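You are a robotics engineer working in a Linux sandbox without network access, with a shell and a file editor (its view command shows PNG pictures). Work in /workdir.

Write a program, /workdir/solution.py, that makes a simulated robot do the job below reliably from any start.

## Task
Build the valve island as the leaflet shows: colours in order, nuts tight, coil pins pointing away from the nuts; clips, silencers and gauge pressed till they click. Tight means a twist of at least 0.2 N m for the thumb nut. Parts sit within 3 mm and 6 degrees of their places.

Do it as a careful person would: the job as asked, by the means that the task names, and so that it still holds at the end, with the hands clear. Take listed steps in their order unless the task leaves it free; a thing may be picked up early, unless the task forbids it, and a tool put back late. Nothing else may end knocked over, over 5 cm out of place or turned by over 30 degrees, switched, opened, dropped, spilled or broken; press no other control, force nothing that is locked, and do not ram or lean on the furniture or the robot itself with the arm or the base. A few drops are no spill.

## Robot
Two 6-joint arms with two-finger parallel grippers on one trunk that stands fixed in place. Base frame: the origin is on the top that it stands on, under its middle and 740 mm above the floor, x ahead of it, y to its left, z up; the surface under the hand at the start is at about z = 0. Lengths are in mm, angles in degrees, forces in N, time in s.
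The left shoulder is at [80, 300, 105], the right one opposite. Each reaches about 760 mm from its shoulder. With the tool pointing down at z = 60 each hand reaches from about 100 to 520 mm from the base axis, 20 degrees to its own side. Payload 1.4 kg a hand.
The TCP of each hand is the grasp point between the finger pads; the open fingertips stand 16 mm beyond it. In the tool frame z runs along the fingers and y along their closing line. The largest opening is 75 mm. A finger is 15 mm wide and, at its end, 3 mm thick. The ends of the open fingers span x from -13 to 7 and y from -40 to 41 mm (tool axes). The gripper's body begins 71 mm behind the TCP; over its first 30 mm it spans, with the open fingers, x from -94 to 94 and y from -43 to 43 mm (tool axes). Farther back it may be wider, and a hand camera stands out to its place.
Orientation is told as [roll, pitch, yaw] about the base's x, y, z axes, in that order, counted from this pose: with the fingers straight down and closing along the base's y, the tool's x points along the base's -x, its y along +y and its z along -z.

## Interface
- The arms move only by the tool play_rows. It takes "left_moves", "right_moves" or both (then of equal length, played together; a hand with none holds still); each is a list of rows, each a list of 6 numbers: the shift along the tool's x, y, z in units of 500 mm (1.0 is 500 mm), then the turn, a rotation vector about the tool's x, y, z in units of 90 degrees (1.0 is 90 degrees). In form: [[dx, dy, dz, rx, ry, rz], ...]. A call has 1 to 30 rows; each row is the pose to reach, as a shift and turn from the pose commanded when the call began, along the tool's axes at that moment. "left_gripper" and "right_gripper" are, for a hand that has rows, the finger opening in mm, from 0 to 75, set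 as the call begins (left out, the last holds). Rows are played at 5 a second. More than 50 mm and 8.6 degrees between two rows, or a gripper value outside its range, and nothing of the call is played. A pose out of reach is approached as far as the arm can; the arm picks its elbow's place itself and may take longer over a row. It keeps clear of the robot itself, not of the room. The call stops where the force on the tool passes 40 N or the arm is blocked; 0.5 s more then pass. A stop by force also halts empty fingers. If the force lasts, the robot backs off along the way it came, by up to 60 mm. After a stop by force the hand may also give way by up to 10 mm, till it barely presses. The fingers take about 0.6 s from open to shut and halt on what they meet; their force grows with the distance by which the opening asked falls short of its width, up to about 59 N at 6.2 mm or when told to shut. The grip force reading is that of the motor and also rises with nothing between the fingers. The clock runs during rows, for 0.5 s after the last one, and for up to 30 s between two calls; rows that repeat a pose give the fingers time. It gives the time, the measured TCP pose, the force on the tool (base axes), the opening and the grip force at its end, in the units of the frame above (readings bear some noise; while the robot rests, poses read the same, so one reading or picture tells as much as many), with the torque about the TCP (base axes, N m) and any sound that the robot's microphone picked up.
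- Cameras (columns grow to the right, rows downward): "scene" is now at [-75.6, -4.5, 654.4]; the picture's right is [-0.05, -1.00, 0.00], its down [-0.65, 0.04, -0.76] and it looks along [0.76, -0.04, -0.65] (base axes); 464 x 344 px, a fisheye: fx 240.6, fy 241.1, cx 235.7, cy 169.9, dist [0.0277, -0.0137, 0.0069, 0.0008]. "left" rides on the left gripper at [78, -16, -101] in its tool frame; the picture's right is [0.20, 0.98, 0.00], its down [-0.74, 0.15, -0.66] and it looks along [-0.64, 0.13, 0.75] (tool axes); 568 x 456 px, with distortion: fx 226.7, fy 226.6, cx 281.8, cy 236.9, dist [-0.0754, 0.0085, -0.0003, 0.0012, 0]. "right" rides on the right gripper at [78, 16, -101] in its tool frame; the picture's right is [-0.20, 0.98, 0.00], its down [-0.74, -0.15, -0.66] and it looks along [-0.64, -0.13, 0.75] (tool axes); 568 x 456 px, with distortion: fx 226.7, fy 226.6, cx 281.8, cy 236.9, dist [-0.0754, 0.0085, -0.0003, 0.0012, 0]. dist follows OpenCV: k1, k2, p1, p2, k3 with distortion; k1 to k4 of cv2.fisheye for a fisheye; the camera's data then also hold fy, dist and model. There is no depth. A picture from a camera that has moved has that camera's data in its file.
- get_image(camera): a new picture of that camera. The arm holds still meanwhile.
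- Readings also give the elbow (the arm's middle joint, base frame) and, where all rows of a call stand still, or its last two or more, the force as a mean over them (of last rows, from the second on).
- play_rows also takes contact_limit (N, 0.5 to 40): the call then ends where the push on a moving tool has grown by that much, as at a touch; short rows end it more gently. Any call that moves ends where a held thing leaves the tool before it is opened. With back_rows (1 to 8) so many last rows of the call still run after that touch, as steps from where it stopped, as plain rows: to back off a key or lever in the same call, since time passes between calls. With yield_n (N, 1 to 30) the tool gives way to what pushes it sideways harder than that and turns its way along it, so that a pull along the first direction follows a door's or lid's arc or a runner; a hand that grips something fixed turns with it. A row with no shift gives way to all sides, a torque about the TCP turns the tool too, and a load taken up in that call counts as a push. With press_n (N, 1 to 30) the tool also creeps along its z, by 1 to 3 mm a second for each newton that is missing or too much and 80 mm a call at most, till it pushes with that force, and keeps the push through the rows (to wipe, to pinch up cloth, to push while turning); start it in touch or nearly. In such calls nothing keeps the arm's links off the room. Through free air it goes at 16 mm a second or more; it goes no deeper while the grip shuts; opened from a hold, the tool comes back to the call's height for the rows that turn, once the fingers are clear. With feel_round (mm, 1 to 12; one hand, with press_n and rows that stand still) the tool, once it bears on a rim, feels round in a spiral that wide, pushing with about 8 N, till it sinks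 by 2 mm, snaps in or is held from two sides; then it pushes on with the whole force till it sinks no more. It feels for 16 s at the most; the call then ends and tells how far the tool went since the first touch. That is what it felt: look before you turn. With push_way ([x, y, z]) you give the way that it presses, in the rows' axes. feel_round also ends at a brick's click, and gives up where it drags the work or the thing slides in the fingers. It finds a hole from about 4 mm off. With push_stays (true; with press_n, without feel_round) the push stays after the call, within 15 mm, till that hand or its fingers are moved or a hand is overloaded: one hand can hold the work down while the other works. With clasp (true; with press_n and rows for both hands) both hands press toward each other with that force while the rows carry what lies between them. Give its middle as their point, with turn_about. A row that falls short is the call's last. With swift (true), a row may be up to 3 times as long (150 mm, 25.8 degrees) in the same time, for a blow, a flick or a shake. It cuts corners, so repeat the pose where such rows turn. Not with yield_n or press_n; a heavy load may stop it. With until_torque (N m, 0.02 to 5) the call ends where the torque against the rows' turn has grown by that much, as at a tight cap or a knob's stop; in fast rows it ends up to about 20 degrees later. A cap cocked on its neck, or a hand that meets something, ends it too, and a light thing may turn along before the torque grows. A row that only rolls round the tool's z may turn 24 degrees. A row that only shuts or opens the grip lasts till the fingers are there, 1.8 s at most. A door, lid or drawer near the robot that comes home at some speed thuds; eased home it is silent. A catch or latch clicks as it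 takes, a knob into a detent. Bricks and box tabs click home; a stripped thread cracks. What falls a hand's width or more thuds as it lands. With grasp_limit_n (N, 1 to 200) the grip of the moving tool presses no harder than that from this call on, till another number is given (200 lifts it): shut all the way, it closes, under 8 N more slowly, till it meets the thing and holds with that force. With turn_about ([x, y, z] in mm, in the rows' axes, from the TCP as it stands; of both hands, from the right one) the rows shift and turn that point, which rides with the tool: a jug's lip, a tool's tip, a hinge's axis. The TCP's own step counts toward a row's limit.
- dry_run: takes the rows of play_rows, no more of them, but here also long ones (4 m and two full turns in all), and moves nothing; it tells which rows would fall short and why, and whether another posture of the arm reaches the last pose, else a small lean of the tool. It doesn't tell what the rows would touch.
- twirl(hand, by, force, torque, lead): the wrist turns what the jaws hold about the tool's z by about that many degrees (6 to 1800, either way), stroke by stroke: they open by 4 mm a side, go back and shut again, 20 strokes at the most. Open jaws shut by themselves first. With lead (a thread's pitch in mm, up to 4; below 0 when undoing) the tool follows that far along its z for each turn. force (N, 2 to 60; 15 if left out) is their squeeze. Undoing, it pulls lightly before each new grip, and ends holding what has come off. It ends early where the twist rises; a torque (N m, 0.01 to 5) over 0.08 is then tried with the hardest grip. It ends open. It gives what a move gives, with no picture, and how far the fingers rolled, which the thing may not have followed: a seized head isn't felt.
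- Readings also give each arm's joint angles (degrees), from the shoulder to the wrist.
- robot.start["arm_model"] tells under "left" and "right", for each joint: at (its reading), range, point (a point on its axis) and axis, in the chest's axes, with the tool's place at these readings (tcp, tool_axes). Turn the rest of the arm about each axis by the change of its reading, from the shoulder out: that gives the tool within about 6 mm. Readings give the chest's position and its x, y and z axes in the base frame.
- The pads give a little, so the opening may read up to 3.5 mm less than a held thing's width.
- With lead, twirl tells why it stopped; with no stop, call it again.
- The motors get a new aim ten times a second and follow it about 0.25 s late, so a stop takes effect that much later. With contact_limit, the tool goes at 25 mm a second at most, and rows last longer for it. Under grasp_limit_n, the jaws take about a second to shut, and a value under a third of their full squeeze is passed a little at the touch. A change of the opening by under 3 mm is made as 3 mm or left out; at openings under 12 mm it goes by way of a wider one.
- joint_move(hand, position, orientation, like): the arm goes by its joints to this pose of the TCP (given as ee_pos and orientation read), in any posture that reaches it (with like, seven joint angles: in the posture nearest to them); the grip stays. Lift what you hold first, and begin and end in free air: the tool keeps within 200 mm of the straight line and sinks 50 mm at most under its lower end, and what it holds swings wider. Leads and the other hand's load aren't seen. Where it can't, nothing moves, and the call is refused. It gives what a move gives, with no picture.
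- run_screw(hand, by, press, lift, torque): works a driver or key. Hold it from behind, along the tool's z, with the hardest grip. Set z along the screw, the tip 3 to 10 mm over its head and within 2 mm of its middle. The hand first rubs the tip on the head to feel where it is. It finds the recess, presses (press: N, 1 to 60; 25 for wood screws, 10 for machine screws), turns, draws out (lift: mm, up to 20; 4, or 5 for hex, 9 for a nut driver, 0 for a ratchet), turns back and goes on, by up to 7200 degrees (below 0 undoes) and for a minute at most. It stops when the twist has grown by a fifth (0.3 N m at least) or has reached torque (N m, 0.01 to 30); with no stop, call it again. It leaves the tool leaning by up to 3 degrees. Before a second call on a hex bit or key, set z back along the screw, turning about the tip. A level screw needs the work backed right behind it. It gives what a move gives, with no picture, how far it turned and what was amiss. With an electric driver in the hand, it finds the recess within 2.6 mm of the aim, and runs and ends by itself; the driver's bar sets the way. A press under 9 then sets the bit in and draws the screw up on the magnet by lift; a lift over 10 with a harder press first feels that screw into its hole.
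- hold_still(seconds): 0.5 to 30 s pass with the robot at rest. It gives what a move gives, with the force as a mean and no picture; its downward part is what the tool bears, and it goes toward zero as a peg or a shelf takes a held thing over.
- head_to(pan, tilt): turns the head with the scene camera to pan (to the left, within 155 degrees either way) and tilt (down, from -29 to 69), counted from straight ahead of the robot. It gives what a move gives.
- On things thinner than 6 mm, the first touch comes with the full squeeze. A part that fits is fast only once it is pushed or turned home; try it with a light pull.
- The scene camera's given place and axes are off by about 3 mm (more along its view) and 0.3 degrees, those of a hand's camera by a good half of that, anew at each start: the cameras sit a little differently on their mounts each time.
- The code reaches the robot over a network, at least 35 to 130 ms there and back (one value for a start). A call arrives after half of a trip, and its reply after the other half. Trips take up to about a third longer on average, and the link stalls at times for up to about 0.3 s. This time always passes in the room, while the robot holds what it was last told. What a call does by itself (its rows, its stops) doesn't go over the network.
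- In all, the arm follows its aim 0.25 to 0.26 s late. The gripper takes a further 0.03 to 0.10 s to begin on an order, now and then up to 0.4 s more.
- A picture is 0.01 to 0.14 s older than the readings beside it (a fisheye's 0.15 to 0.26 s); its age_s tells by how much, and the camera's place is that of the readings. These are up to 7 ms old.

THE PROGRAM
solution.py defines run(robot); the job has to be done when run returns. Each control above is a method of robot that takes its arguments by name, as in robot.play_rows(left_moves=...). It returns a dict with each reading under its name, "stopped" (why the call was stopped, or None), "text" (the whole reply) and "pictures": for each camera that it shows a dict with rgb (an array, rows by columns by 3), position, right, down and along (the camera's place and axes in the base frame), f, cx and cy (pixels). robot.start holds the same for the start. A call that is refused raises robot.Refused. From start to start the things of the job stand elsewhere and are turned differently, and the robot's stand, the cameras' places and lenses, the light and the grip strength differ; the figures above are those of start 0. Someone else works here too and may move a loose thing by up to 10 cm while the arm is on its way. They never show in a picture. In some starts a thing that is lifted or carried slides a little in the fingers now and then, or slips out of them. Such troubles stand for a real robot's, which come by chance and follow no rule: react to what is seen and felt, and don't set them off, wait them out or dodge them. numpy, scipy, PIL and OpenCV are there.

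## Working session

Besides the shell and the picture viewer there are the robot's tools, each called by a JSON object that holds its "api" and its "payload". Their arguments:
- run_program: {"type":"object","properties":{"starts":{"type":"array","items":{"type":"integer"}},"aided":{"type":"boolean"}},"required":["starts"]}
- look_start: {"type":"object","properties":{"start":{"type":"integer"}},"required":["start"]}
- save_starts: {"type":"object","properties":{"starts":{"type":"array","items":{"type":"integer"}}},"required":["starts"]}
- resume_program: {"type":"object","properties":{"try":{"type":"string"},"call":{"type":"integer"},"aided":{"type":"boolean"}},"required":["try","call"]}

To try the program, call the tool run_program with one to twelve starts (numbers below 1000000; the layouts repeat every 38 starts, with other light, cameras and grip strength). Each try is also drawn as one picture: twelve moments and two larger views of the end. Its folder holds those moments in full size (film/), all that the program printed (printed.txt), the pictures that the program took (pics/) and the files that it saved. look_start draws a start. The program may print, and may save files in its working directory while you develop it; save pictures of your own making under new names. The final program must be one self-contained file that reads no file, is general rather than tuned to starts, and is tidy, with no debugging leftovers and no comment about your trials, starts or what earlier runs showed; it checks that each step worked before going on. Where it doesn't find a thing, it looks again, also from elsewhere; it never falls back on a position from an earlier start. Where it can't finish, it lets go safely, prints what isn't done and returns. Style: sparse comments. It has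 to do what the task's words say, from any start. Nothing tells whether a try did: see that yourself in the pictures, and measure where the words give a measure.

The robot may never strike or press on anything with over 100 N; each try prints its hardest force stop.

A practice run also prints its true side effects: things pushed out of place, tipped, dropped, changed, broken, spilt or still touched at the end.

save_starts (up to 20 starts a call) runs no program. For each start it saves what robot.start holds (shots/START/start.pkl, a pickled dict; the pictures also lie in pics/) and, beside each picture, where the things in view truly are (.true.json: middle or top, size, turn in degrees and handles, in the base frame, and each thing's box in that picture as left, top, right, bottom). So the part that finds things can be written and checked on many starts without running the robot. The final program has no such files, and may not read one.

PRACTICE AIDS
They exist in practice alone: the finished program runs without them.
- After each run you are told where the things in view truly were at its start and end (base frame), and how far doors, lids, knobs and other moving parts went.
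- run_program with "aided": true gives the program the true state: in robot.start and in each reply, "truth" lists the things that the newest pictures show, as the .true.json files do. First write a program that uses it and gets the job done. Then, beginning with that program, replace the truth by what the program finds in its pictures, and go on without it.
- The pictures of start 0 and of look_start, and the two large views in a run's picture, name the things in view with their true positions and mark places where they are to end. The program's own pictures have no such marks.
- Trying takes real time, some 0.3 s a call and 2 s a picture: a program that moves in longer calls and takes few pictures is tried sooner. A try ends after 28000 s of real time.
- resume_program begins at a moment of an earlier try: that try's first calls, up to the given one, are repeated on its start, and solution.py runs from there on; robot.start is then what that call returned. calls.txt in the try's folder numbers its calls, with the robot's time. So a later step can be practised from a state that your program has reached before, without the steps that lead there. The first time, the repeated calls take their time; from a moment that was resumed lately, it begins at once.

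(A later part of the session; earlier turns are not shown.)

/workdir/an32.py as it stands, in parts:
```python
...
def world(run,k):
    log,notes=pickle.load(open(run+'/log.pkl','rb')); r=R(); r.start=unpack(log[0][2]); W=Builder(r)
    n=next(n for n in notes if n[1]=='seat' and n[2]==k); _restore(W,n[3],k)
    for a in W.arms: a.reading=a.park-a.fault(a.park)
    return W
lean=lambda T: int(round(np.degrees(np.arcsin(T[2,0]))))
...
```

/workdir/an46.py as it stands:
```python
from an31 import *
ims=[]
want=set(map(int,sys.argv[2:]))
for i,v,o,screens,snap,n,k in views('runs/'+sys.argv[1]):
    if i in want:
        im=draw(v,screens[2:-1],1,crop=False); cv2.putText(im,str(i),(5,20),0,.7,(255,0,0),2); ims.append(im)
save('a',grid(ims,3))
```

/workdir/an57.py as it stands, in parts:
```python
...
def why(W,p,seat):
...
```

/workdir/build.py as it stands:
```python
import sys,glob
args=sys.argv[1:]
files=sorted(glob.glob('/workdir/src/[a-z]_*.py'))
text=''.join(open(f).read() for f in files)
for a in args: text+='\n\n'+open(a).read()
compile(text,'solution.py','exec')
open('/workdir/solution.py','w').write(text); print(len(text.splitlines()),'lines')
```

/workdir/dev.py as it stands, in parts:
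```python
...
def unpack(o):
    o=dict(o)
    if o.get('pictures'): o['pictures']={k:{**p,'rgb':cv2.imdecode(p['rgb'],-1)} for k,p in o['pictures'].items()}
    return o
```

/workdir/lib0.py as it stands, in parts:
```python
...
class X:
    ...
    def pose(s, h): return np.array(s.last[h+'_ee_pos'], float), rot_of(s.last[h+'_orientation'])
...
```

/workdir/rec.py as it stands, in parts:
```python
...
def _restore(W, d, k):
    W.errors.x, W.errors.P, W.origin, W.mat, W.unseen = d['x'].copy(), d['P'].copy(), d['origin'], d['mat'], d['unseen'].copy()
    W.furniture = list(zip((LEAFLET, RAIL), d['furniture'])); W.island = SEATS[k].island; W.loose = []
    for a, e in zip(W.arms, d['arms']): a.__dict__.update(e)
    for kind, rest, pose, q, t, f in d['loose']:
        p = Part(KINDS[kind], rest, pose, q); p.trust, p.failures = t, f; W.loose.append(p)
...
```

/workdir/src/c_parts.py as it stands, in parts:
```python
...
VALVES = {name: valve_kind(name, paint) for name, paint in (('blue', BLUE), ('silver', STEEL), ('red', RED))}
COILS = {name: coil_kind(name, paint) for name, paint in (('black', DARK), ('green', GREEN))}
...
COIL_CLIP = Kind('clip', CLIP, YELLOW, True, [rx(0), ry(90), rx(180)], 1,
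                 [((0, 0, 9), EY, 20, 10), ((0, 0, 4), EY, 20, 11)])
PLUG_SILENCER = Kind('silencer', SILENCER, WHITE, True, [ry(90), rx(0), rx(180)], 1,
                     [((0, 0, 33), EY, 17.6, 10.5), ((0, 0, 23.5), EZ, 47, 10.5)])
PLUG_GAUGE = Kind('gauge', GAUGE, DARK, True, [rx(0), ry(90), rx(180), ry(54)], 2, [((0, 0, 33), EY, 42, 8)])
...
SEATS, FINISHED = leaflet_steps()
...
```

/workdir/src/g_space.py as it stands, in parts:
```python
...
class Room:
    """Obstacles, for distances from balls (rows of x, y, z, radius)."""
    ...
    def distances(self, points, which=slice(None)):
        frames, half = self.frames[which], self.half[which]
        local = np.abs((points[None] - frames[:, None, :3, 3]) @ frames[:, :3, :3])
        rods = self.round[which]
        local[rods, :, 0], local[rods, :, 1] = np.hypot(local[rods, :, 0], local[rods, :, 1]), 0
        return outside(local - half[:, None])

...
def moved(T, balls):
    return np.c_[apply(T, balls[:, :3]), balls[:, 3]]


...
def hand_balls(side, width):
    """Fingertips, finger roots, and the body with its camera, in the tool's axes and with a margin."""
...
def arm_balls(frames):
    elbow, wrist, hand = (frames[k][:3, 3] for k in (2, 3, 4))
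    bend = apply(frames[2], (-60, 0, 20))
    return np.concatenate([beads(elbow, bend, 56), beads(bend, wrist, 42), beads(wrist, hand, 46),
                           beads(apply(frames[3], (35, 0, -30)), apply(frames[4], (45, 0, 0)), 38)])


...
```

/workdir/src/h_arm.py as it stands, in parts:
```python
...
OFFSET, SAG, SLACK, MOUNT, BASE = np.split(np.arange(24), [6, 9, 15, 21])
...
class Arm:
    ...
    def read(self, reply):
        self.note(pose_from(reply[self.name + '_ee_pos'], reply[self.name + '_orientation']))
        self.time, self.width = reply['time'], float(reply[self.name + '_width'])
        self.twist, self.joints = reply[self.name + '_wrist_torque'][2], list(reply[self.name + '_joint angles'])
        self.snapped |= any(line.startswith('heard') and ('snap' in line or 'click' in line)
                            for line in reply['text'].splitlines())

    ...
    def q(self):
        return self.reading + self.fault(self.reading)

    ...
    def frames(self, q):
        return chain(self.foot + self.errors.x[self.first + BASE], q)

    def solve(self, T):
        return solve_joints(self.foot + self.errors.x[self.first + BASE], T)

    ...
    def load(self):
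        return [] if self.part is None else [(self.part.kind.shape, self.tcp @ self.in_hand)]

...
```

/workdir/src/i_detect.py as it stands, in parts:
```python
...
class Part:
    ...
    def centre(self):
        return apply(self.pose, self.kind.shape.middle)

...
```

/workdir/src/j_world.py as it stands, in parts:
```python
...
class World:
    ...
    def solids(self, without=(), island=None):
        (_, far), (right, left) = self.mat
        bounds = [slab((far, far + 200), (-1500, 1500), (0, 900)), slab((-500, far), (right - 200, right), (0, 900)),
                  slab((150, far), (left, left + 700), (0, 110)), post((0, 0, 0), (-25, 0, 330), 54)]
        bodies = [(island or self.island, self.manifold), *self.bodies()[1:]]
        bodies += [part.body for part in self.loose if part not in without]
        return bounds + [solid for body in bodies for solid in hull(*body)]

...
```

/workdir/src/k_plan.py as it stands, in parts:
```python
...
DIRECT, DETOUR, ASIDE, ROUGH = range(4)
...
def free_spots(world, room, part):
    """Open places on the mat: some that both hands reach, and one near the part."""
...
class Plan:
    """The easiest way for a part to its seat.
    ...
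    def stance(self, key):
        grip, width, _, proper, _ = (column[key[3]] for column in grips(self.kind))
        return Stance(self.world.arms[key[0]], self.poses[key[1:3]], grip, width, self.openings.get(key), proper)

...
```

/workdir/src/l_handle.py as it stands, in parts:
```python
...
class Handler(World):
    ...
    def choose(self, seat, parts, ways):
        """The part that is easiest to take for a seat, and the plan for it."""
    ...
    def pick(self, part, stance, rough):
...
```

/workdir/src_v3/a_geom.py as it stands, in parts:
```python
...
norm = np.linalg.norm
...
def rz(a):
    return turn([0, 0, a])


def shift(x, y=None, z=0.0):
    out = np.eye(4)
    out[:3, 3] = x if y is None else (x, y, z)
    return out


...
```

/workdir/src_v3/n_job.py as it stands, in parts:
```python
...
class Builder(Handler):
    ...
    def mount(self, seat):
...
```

```bash
cd /workdir && python an46.py 017_start114 878 880 904 && cp v/a.png v/a1.png; python an46.py 017_start140 773 790 965 && cp v/a.png v/a2.png; cat an55.py | head -60; cat an20.py
```

```text
"""synthetic hard places"""
from an20 import *
D=pickle.load(open('lay.pkl','rb'))
def bare(n):
    W=Dry(R0(n)); M=W.origin=D[n][0]; W.furniture=[(LEAFLET,D[n][1]),(RAIL,M@shift(114,-280))]; W.unseen*=0
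    W.mat=np.array([[-40,M[0,3]+390],[M[1,3]-598,M[1,3]+598]])
    for a in W.arms: a.park=W.parking(a,45); a.reading=a.park.copy()
    return W
def sample_case(seed):
    rng=np.random.default_rng(seed); n=int(rng.integers(38)); W=bare(n); si=int(rng.choice([3,3,7,11,11,15,16,17,17,18,18])); kind=SEATS[si].kind
    B=W.bodies(); rooms=[Room(hull(*b)) for b in (B[0],B[1],B[3],B[4])]; mode=rng.integers(3)
    while 1:
        x,y=rng.uniform(0,645),W.origin[1,3]+rng.uniform(-490,490); rest=int(rng.integers(kind.usual))
        if x<60 and rng.random()<.8: continue
        p=Part(kind,rest,shift(x,y)@rz(rng.uniform(0,360))@kind.rests[rest]); pts=apply(p.pose,kind.shape.rims[::2,0])*(1,1,0)+2*EZ
        d=np.array([r.distances(pts).min() for r in rooms]); r=min(norm([x-60,y-300]),norm([x-60,y+300]))
        if (d>(14,5,12,17)).all() and r<630 and norm([x,y])>130 and (r<150,r>500,d[[0,2,3]].min()<45)[mode]: return W,n,si,p,d,r
def trial(seed):
    W,n,si,p,d,r=sample_case(seed); seat=SEATS[si]; W.loose=[p]; c=p.centre; yaw=bearing(p.pose[:3,2 if abs(p.pose[2,2])<.9 else 0]); t0=time.time(); ok=True
    try:
        W.clear_ahead(SEATS[0]); W.s+='|'; W.island=seat.island
        st=W.fetch(seat); W.travel(st.arm,st.arm.solve(shift(0,0,seat.travel+8)@st.tool))
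    except (Trouble,Unfinished) as e: W.s+=' !'+str(e); ok=False
    print('ok ' if ok else 'BAD',seed,'n',n,'M',W.origin[:2,3].round(),si,p.kind.name,'r%d'%p.rest,c[:2].round(),'yaw %.0f'%yaw,'d',d.round(),'r %.0f'%r,W.s,'%.0fs'%(time.time()-t0),flush=True)
if __name__=='__main__':
    a=sys.argv[1:]
    for seed in (range(int(a[1]),int(a[2])) if a[0]=='r' else map(int,a)): trial(seed)
from an14 import *
Ms=pickle.load(open('man38.pkl','rb'))
class R0:
    Refused=KeyError
    def __init__(s,n): s.start=load(n)
lean=lambda s:round(np.degrees(np.arcsin(s.tool[2,0])))
def setup(n,cls=Handler):
    W=cls(R0(n)); v=W.scene(); W.origin=Ms[n]; W.furnish([v]); W.furniture[1:]=[(RAIL,Ms[n]@shift(116,-280))]; W.unseen*=0
    W.mat=np.array([[-40,Ms[n][0,3]+390],[Ms[n][1,3]-598,Ms[n][1,3]+598]])
    W.take_stock(v); T=[Part(KN[NAME[a]],0,P) for a,P in truth(n)]
    for t in T:
        if t.kind is PLUG_SILENCER: t.pose=shift(*t.centre[:2])@rz(bearing(t.pose[:3,2]))@t.kind.rests[0]
    W.loose=T+[p for p in W.loose if p.quality>.5 and all(norm(p.centre-t.centre)>35 for t in T)]
    for a in W.arms: a.park=W.parking(a,45); a.reading=a.park.copy()
    return W
class Dry(Handler):
    s=''
    def travel(W,arm,q,opening=None,settle=False):
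        Router(W,arm,(opening or arm.opening) if arm.part is None else arm.width).route(arm.q,q); arm.reading=q-arm.fault(q)
    def search(W,kind,around=None): raise Unfinished('-')
    def inspect(W,arm,part,like):
        arm.picture=lambda:None; W.look_at(arm,part.centre,like)
        for p in W.loose: p.seen_by=None
        part.seen_by=arm
    def pick(W,part,st,rough):
        arm=st.arm; W.travel(arm,arm.solve(shift(0,0,LIFT)@st.tool),st.opening); W.loose.remove(part); arm.part,arm.in_hand,arm.width=part,inv(st.grip),st.width
        W.s+=f'{arm.name[0]}{lean(st)}'+(f'ROUGH{part.centre[:2].round()}'.replace(' ','') if rough else '')+(f'W{st.width:.0f}' if st.width!=part.kind.holds[0][2] else ''); return True
    def shove(W,arm,part):
        t0=time.time()
        for T,stroke in itertools.islice(shoves(W,arm,part),1):
            W.travel(arm,arm.solve(shift(0,0,LIFT)@T),0.1); arm.opening=0.1; part.pose=shift(.85*stroke)@part.pose; q=arm.solve(shift(stroke+LIFT*EZ)@T); arm.reading=q-arm.fault(q); W.s+='SHOVE!%d,%d(%.0fs)'%(*stroke[:2],time.time()-t0)
    def lay_down(W,st,rest):
        arm=st.arm; W.travel(arm,arm.solve(shift(0,0,LIFT)@st.tool)); W.loose.append(Part(arm.part.kind,rest,st.part_pose)); arm.part=None; arm.opening=st.opening; W.s+='+'
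if __name__=='__main__':
  for n in map(int,sys.argv[1:]):
    t0=time.time(); W=setup(n,Dry); out=[]
    try: W.clear_ahead(SEATS[0])
    except Trouble as e: W.s+='!'+str(e).replace(' ','_')
    if W.s: out.append('ASIDE:'+W.s)
    for k,seat in enumerate(SEATS):
        W.s=''; W.island=seat.island
        try:
            st=W.fetch(seat); W.travel(st.arm,st.arm.solve(shift(0,0,seat.travel+8)@st.tool)); st.arm.opening=st.opening
        except Unfinished: W.s+='-'
        except Trouble as e:
            W.s+='!'+str(e).replace(' ','_'); P=[p for p in W.loose if p.kind is seat.kind]
            if P: W.s+=str(P[0].centre[:2].round()).replace(' ',''); W.loose.remove(P[0])
        for a in W.arms: a.part=None
        if W.s and any(c in W.s for c in ('!','ROUGH','W')) or W.s.count('+')>1: out.append(f'{k}:'+W.s)
        if any(Router(W,a,a.opening).space(a.q,Router(W,a,75).low)<-3 for a in W.arms):
            for a in W.arms: a.reading=a.park.copy()
    print(n,'%.0fs'%(time.time()-t0),' '.join(out),flush=True)
```

View /workdir/v/a1.png

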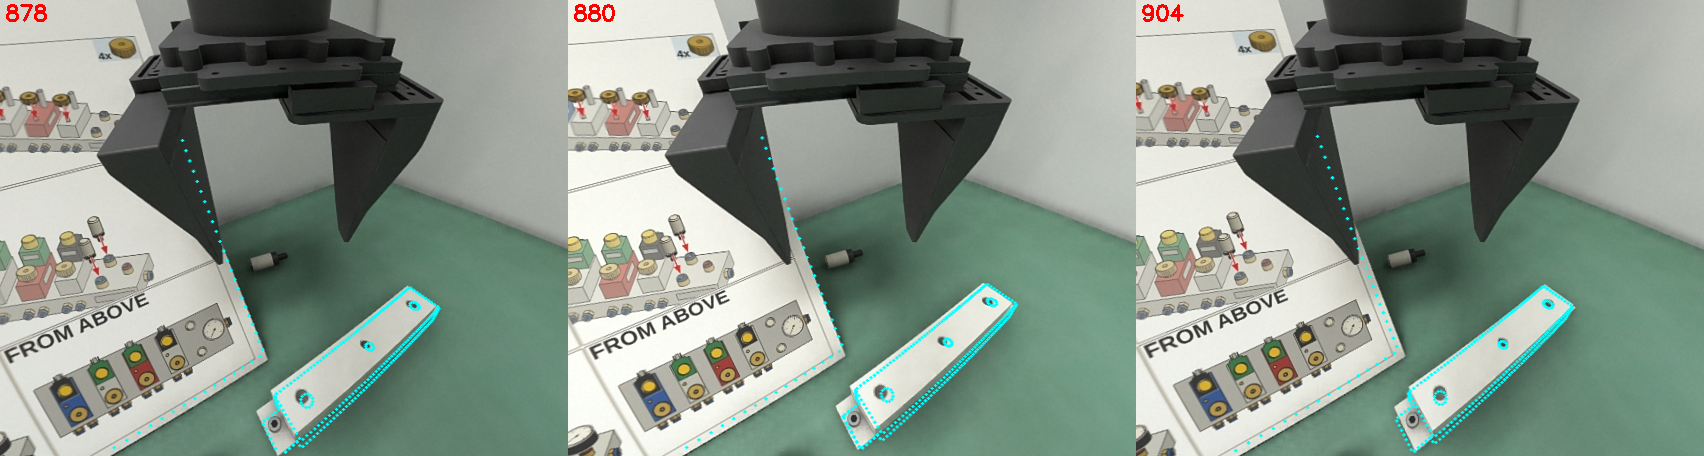

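View /workdir/v/a2.png

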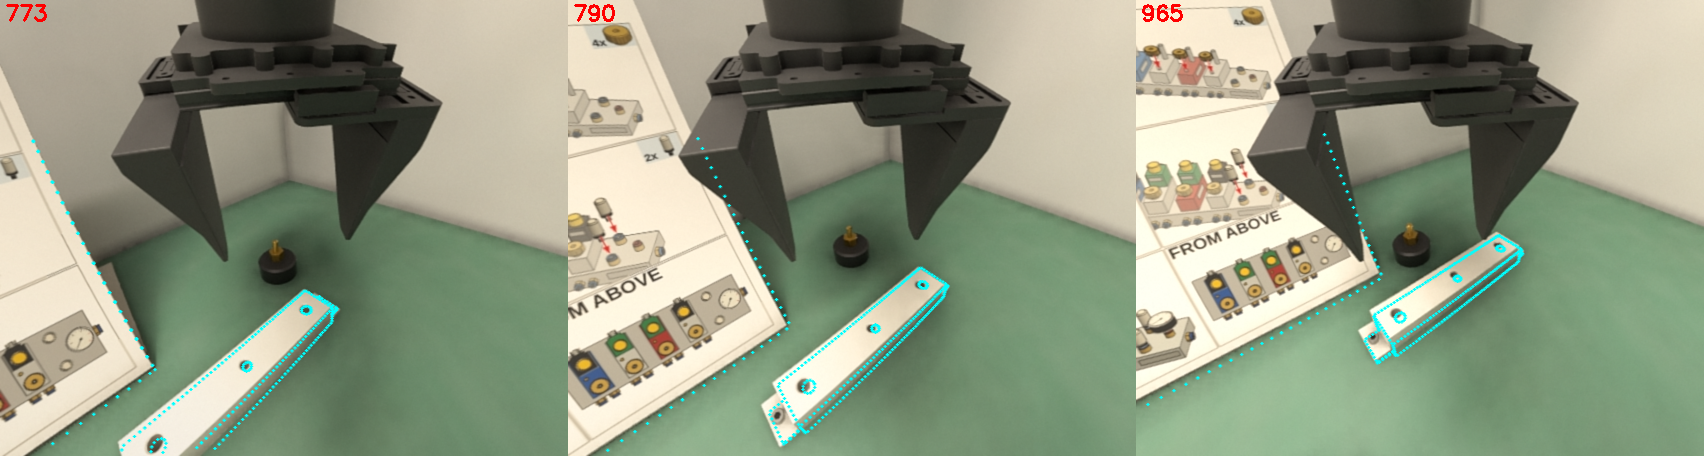

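```bash
cd /workdir && python build.py rec.py && cat > an65.py <<'E'
from an32 import *
from an57 import why
CASES={'114':(17,PLUG_SILENCER,0,(603,-510),160),'140':(18,PLUG_GAUGE,2,(536,-613),0),'132':(15,COIL_CLIP,0,(133.4,-319),0),'126':(15,COIL_CLIP,0,(6.3,-353),0),'114c':(10,COILS['green'],0,(174.7,-327.5),-175),'116':(3,VALVES['silver'],0,(79,427),-7),'140b':(18,PLUG_GAUGE,2,(550,-550),0)}
def case(c):
    k,kind,rest,xy,yaw=CASES[c]; W=world('runs/017_start'+c[:3],k)
    W.loose=[p for p in W.loose if norm(p.centre[:2]-xy)>30 and p.kind is not kind and p.quality>.6]
    p=Part(kind,rest,shift(*xy)@rz(yaw)@kind.rests[rest]); W.loose.append(p); return W,p,SEATS[k]
if __name__=='__main__':
  for c in sys.argv[1:]:
    W,p,seat=case(c); print(c,'base',[W.errors.x[a.first+BASE].round(1) for a in W.arms][1],'off',W.errors.x[24+OFFSET].round(1),'leaflet',W.furniture[0][1][:3,3].round(),[(q.kind.name,q.centre[:2].round()) for q in W.loose if norm(q.centre-p.centre)<200])
    why(W,p,seat); _,plan=W.choose(seat,[p],(DIRECT,DETOUR,ROUGH)); print('  plan',plan.way,plan.cost,plan.pick and lean(plan.pick.tool))
E
python an65.py 114 140 140b 132 126
```

```text
2476 linesTraceback (most recent call last):
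  File "/workdir/an65.py", line 1, in <module>
    from an32 import *
  File "/workdir/an32.py", line 4, in <module>
    exec(open('rec.py').read().split('def _snap')[1].join(['def _snap','']).split('_lean =')[0])
    ~~~~^^^^^^^^^^^^^^^^^^^^^^^^^^^^^^^^^^^^^^^^^^^^^^^^^^^^^^^^^^^^^^^^^^^^^^^^^^^^^^^^^^^^^^^^
  File "<string>", line 12, in <module>
NameError: name '_wrap' is not defined. Did you mean: 'wrap'?
```

```bash
cd /workdir && sed -i "s/.split('_lean =')\[0\])/.split('_FITS = ')[0])/" an32.py && cat dev.py | head -20; python an65.py 114 140 140b 132 126
```

```text
import glob, sys
from tools import *
for f in sorted(glob.glob('/workdir/src/[a-y]_*.py')): exec(compile(open(f).read(),f,'exec'))
np.set_printoptions(precision=2,suppress=True,linewidth=200)
def draw(view,items,k=3,margin=15,flip=True,crop=True,rgb=None):
    """items: (shape,pose,others) or Fit"""
    im=up(np.clip(view.rgb if rgb is None else rgb,0,255).astype(np.uint8),k); allp=[]
    for it in items:
        if isinstance(it,Fit):
            if not hasattr(it,'edges'): continue
            px=view.pixels(apply(it.pose,it.edges.points)); g=it.good
        else:
            e=Edges(view,*it); px=e.pixels; g=np.ones(len(px))*.7
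        allp.append(px)
        for p,q in zip(px,g): cv2.circle(im,tuple(np.rint(((p+.5)*k-.5)*4).astype(int)),4,(0,255,255) if q>.5 else (255,0,255),-1,cv2.LINE_AA,2)
    if crop and allp and len(np.concatenate(allp)):
        p=np.concatenate(allp); a=np.maximum(p.min(0)-margin,0)*k; b=(p.max(0)+margin)*k
        im=im[int(a[1]):int(b[1]),int(a[0]):int(b[0])]
    return np.ascontiguousarray(im[::-1,::-1] if flip and not view.fisheye else im)
def bundle(make,par,views,poses,spread,fixed=(),reaches=(6,5,4,3,3,2,2,2),others=None,sig=3.):
114 base [12.8 -0.6 -0.9] off [ 0.2 -0.5  0.   2.1  0.6  0.4] leaflet [ 508. -242.    4.] [('silencer', array([ 603., -510.]))]Traceback (most recent call last):
  File "/workdir/an65.py", line 11, in <module>
    why(W,p,seat); _,plan=W.choose(seat,[p],(DIRECT,DETOUR,ROUGH)); print('  plan',plan.way,plan.cost,plan.pick and lean(plan.pick.tool))
    ~~~^^^^^^^^^^
  File "/workdir/an57.py", line 8, in why
    q=arm.solve(T); lim=np.nan_to_num(np.minimum(q-LOWEST,HIGHEST-q),nan=-99); own=np.where(lim.min(1)>-20,own_clearance(arm.side,np.nan_to_num(q)),-99)
                                                                                                           ~~~~~~~~~~~~~^^^^^^^^^^^^^^^^^^^^^^^^^^^
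TypeError: own_clearance() missing 1 required positional argument: 'opening'
```

```bash
cd /workdir && sed -i 's/own_clearance(arm.side,np.nan_to_num(q))/own_clearance(arm.side,np.nan_to_num(q),w[0]+13)/' an57.py && python an65.py 114 140 140b 132 126
```

```text
114 base [12.8 -0.6 -0.9] off [ 0.2 -0.5  0.   2.1  0.6  0.4] leaflet [ 508. -242.    4.] [('silencer', array([ 603., -510.]))]
   right q [-22.  38.  88.   9.   1.   1.] lim 64.5 J3 own 270.0 lean -45 w 17.6 room -12.0 -12.0
   right q [-19.  38.  87.  10.  -9.  -9.] lim 63.5 J3 own 268.5 lean -45 w 17.6 room -22.1 -22.1
   right q [-25.  38.  87.  11.  12.  12.] lim 62.8 J3 own 267.4 lean -45 w 17.6 room -12.1 -12.1
   right q [-17.  40.  84.  15. -19. -20.] lim 59.6 J3 own 262.7 lean -45 w 17.6 room -17.8 -17.8
  plan 3 26.49741872300844 -30
140 base [4.6 1.8 1.6] off [ 0.5 -0.5  0.1 -0.8 -0.8  3.5] leaflet [ 519. -261.    2.] [('silver valve', array([ 457., -467.])), ('gauge', array([ 536., -613.]))]
   right q [-34.  40.  86.  10.   3.   3.] lim 61.8 J3 own 268.1 lean -45 w 42 room 1.8 1.8
   right q [-32.  40.  85.  11.  -9. -10.] lim 60.8 J3 own 266.6 lean -45 w 42 room -24.6 -24.6
   right q [-37.  41.  83.  13.  16.  16.] lim 58.8 J3 own 263.5 lean -45 w 42 room 15.0 15.0
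   right q [-29.  43.  80.  17. -21. -23.] lim 55.7 J3 own 258.7 lean -45 w 42 room -19.9 -19.9
  plan 1 37.219847330687614 -45
140b base [4.6 1.8 1.6] off [ 0.5 -0.5  0.1 -0.8 -0.8  3.5] leaflet [ 519. -261.    2.] [('silver valve', array([ 457., -467.])), ('gauge', array([ 550., -550.]))]
   right q [-27.  35.  93.   7.  -2.  -2.] lim 68.8 J3 own 273.3 lean -45 w 42 room -21.7 -21.7
   right q [-30.  36.  92.   8.  10.  11.] lim 67.6 J3 own 271.5 lean -45 w 42 room -5.5 -5.5
   right q [-24.  37.  90.  10. -15. -15.] lim 66.3 J3 own 269.4 lean -45 w 42 room -25.4 -25.4
   right q [-27.  38.  85.  17.  -2.  -2.] lim 61.1 J3 own 264.6 lean -40 w 42 room -12.1 -12.1
  plan 1 37.27435797475768 -45
132 base [13.3  2.1  0.9] off [ 0.1 -0.5  0.4  1.9 -1.   0.2] leaflet [ 533. -243.    4.] [('clip', array([ 133., -319.]))]
   left q [-83.  54.  60.  22.   6.   6.] lim 35.6 J3 own 251.8 lean -45 w 20 room -25.2 -25.2
   left q [-80.  54.  59.  22.  -7.  -7.] lim 35.3 J3 own 251.4 lean -45 w 20 room -17.9 -17.9
   left q [-82.  55.  54.  29.  -4. -26.] lim 30.3 J3 own 243.1 lean -39 w 20 room -33.9 -33.9
   left q [-81.  55.  54.  28.   3.  25.] lim 30.3 J3 own 245.8 lean -39 w 20 room -17.9 -19.2
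   right q [-29.  11. 138.  69.  -2. -21.] lim 19.4 J4 own 10.2 lean 34 w 20 room 15.0 15.0
   right q [-27.   5. 140.  67.  -3. -22.] lim 20.5 J4 own 9.5 lean 29 w 20 room 15.0 15.0
   right q [-25.  -0. 142.  67.  -4. -24.] lim 21.5 J4 own 8.7 lean 24 w 20 room 15.0 15.0
   right q [-23.  -6. 144.  66.  -5. -25.] lim 22.2 J4 own 7.8 lean 19 w 20 room 15.0 15.0
  plan 0 inf None
126 base [-5.7  8.6  1.6] off [ 1.6 -0.4 -0.2 -2.1 -3.4  1.1] leaflet [ 486. -178.    4.] [('clip', array([   6., -353.]))]
   left q [-96.  66.  37.  33.   4.   4.] lim 12.8 J3 own 225.7 lean -45 w 20 room -62.4 -62.4
   left q [-93.  67.  35.  34.  -8.  -9.] lim 10.6 J3 own 218.4 lean -45 w 20 room -53.4 -53.4
   left q [-98.  72.  24.  41.  16.  17.] lim 0.1 J3 own 216.7 lean -45 w 20 room -77.0 -77.0
   left q [-95.  72.  21.  45.  -6. -28.] lim -2.7 J3 own 196.9 lean -39 w 20 room -62.0 -62.0
   right q [-147.   -4.  142.   66.   -0.  -36.] lim 1.2 J1 own 8.9 lean 19 w 20 room 8.3 8.3
   right q [-144.   13.  135.   69.    1.  -25.] lim 3.8 J1 own 6.1 lean 34 w 20 room 4.3 2.6
   right q [-142.    8.  137.   68.   -0.  -26.] lim 5.7 J1 own 5.1 lean 29 w 20 room 4.3 2.7
   right q [-140.    2.  139.   67.   -1.  -28.] lim 7.7 J1 own 4.1 lean 24 w 20 room 4.4 2.8
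  plan 0 inf None
```

```bash
cd /workdir && cat > replay.py <<'E'
"""replay a logged run from a seat's snapshot up to a call"""
from an32 import *
class Stop(BaseException): pass
class Rep:
    Refused=KeyError
    def __init__(s,log,i,end): s.log,s.i,s.end=log,i,end; s.start=unpack(log[0][2])
    def __getattr__(s,name):
        def call(**k):
            if s.i>s.end: raise Stop('end')
            n,kk,o=s.log[s.i]
            if n!=name: raise Stop(f'diverged at {s.i}: {name} vs {n}')
            s.i+=1; return unpack(o)
        return call
def replay(run,k,end,hook=None):
    log,notes=pickle.load(open(run+'/log.pkl','rb')); n=next(n for n in notes if n[1]=='seat' and n[2]==k)
    r=Rep(log,n[0],end); W=Builder(r)
    last=[l[2] for l in log[:n[0]] if 'left_ee_pos' in l[2]][-1]
    for a in W.arms: a.reading=None; a.read(last)
    _restore(W,n[3],k)
    if hook: hook(W)
    try: W.mount(SEATS[k])
    except Stop as e: print('stop',e)
    return W
def stock(W,c=None,r=250): return [(p.kind.name,p.rest,tuple(p.centre[:2].round().astype(int).tolist()),round(float(p.quality),2)) for p in W.loose if c is None or norm(p.centre[:2]-c[:2])<r]
def blockers(W,p,arm,q,opening):
    S=W.solids([p]); f=arm.frames(q); groups=[moved(f[6],b) for b in hand_balls(arm.side,round(opening))]+[arm_balls(f)+[0,0,0,6]]
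    R=Room(S); out=[]
    for g,b in enumerate(groups):
        d=(R.distances(b[:,:3])-b[:,3]).min(1); j=d.argmin()
        if d[j]<4: out.append((g,round(d[j],1),S[j][0][:3,3].round(),S[j][1].round()))
    return out
E
cat > an66.py <<'E'
from replay import *
from an57 import why
run,k,end=sys.argv[1],int(sys.argv[2]),int(sys.argv[3])
W=replay('runs/017_start'+run,k,end); seat=SEATS[k]
print(stock(W)); print('mat',W.mat.ravel(),[P[:3,3].round() for _,P in W.furniture])
for p in [p for p in W.loose if p.kind is seat.kind]:
    print(p.centre,p.pose[:3,2]); why(W,p,seat)
    for way in (DETOUR,ROUGH):
        plan=Plan(W,p,seat,way); print(way,plan.cost,len(plan.openings),'spots',[s[:2] for s in free_spots(W,Room(W.solids([p],FINISHED)),p)])
        import collections; C=collections.Counter()
        for key,o in plan.openings.items():
            if o is None:
                st=plan.stance(key); C[key[1] if key[1]<2 else 2,st.arm.name,str([(b[0],tuple(b[2].tolist())) for b in blockers(W,p,st.arm,st.arm.solve(st.tool),st.width+7)])]+=1
        print(C.most_common(6))
E
python an66.py 114 17 880; python an66.py 140 18 779
```

```text
Traceback (most recent call last):
  File "/workdir/an66.py", line 4, in <module>
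    W=replay('runs/017_start'+run,k,end); seat=SEATS[k]
  File "/workdir/replay.py", line 19, in replay
    _restore(W,n[3],k)
    ^^^^^^^^
NameError: name '_restore' is not defined
Traceback (most recent call last):
  File "/workdir/an66.py", line 4, in <module>
    W=replay('runs/017_start'+run,k,end); seat=SEATS[k]
  File "/workdir/replay.py", line 19, in replay
    _restore(W,n[3],k)
    ^^^^^^^^
NameError: name '_restore' is not defined
```

```bash
cd /workdir && sed -i 's/^from an32 import \*/from an32 import *\nfrom an32 import _restore/' replay.py; python an66.py 114 17 880; python an66.py 140 18 779
```

```text
stop end
[('silver valve', 0, (668, -502), 0.21), ('silver valve', 0, (574, -467), 0.4), ('silver valve', 0, (611, -474), 0.36), ('gauge', 0, (449, -372), 0.88), ('silver valve', 0, (456, -434), 0.33), ('black coil', 1, (114, -226), 0.47), ('silencer', 0, (604, -507), 0.7)]
mat [ -40.  741. -836.  364.] [array([ 501., -246.,    4.]), array([ 465., -518.,   -2.])]
[ 603.61 -507.44    8.31] [ 0.21  0.98 -0.  ]
   right q [-21.  47.  67.  31.  -2.  -3.] lim 42.7 J3 own 240.3 lean -35 w 47.0 room -14.3 -14.5
   right q [-21.  47.  67.  31.  -2.  -3.] lim 42.7 J3 own 240.3 lean -35 w 47.0 room -14.3 -14.5
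   right q [-22.  48.  66.  32.   6.   8.] lim 42.1 J3 own 237.0 lean -35 w 47.0 room -14.5 -14.5
   right q [-22.  48.  66.  32.   6.   8.] lim 42.1 J3 own 237.0 lean -35 w 47.0 room -14.5 -14.5
1 inf 4 spots [array([200.,   0.]), array([125., -25.]), array([250.,  75.]), array([ 300., -475.])]
[((0, 'right', '[(0, (611.0, -474.0, 15.0)), (1, (632.0, -466.0, 49.0)), (2, (577.0, -246.0, 133.0))]'), 2), ((0, 'right', '[(0, (611.0, -474.0, 15.0)), (1, (589.0, -484.0, 49.0)), (2, (577.0, -246.0, 133.0))]'), 2)]
3 inf 29 spots [array([200.,   0.]), array([125., -25.]), array([250.,  75.]), array([ 300., -475.])]
[((0, 'right', '[(0, (611.0, -474.0, 15.0)), (1, (632.0, -466.0, 49.0)), (2, (577.0, -246.0, 133.0)), (3, (577.0, -246.0, 133.0))]'), 11), ((0, 'right', '[(0, (611.0, -474.0, 15.0)), (1, (589.0, -484.0, 49.0)), (2, (577.0, -246.0, 133.0))]'), 6), ((0, 'right', '[(0, (611.0, -474.0, 15.0)), (1, (632.0, -466.0, 49.0)), (2, (577.0, -246.0, 133.0))]'), 4), ((0, 'right', '[(0, (574.0, -467.0, 15.0)), (1, (589.0, -484.0, 49.0))]'), 4), ((0, 'right', '[(0, (611.0, -474.0, 15.0)), (1, (589.0, -484.0, 49.0))]'), 2), ((0, 'right', '[(0, (574.0, -467.0, 15.0)), (1, (574.0, -467.0, 15.0)), (2, (577.0, -246.0, 133.0)), (3, (577.0, -246.0, 133.0))]'), 2)]
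stop end
[('silver valve', 0, (457, -467), 0.73), ('silver valve', 0, (459, -440), 0.42), ('black coil', 0, (1, -327), 0.38), ('black coil', 0, (-16, 170), 0.28), ('silencer', 0, (41, 66), 0.35), ('gauge', 2, (537, -611), 0.76)]
mat [ -40.  741. -842.  364.] [array([ 524., -259.,    2.]), array([ 469., -519.,   -1.])]
[ 537.45 -611.39   19.59] [-0. -0. -1.]
1 inf 0 spots [array([200.,   0.]), array([125., -25.]), array([250.,  75.]), array([ 300., -475.])]
[]
3 inf 0 spots [array([200.,   0.]), array([125., -25.]), array([250.,  75.]), array([ 300., -475.])]
[]
```

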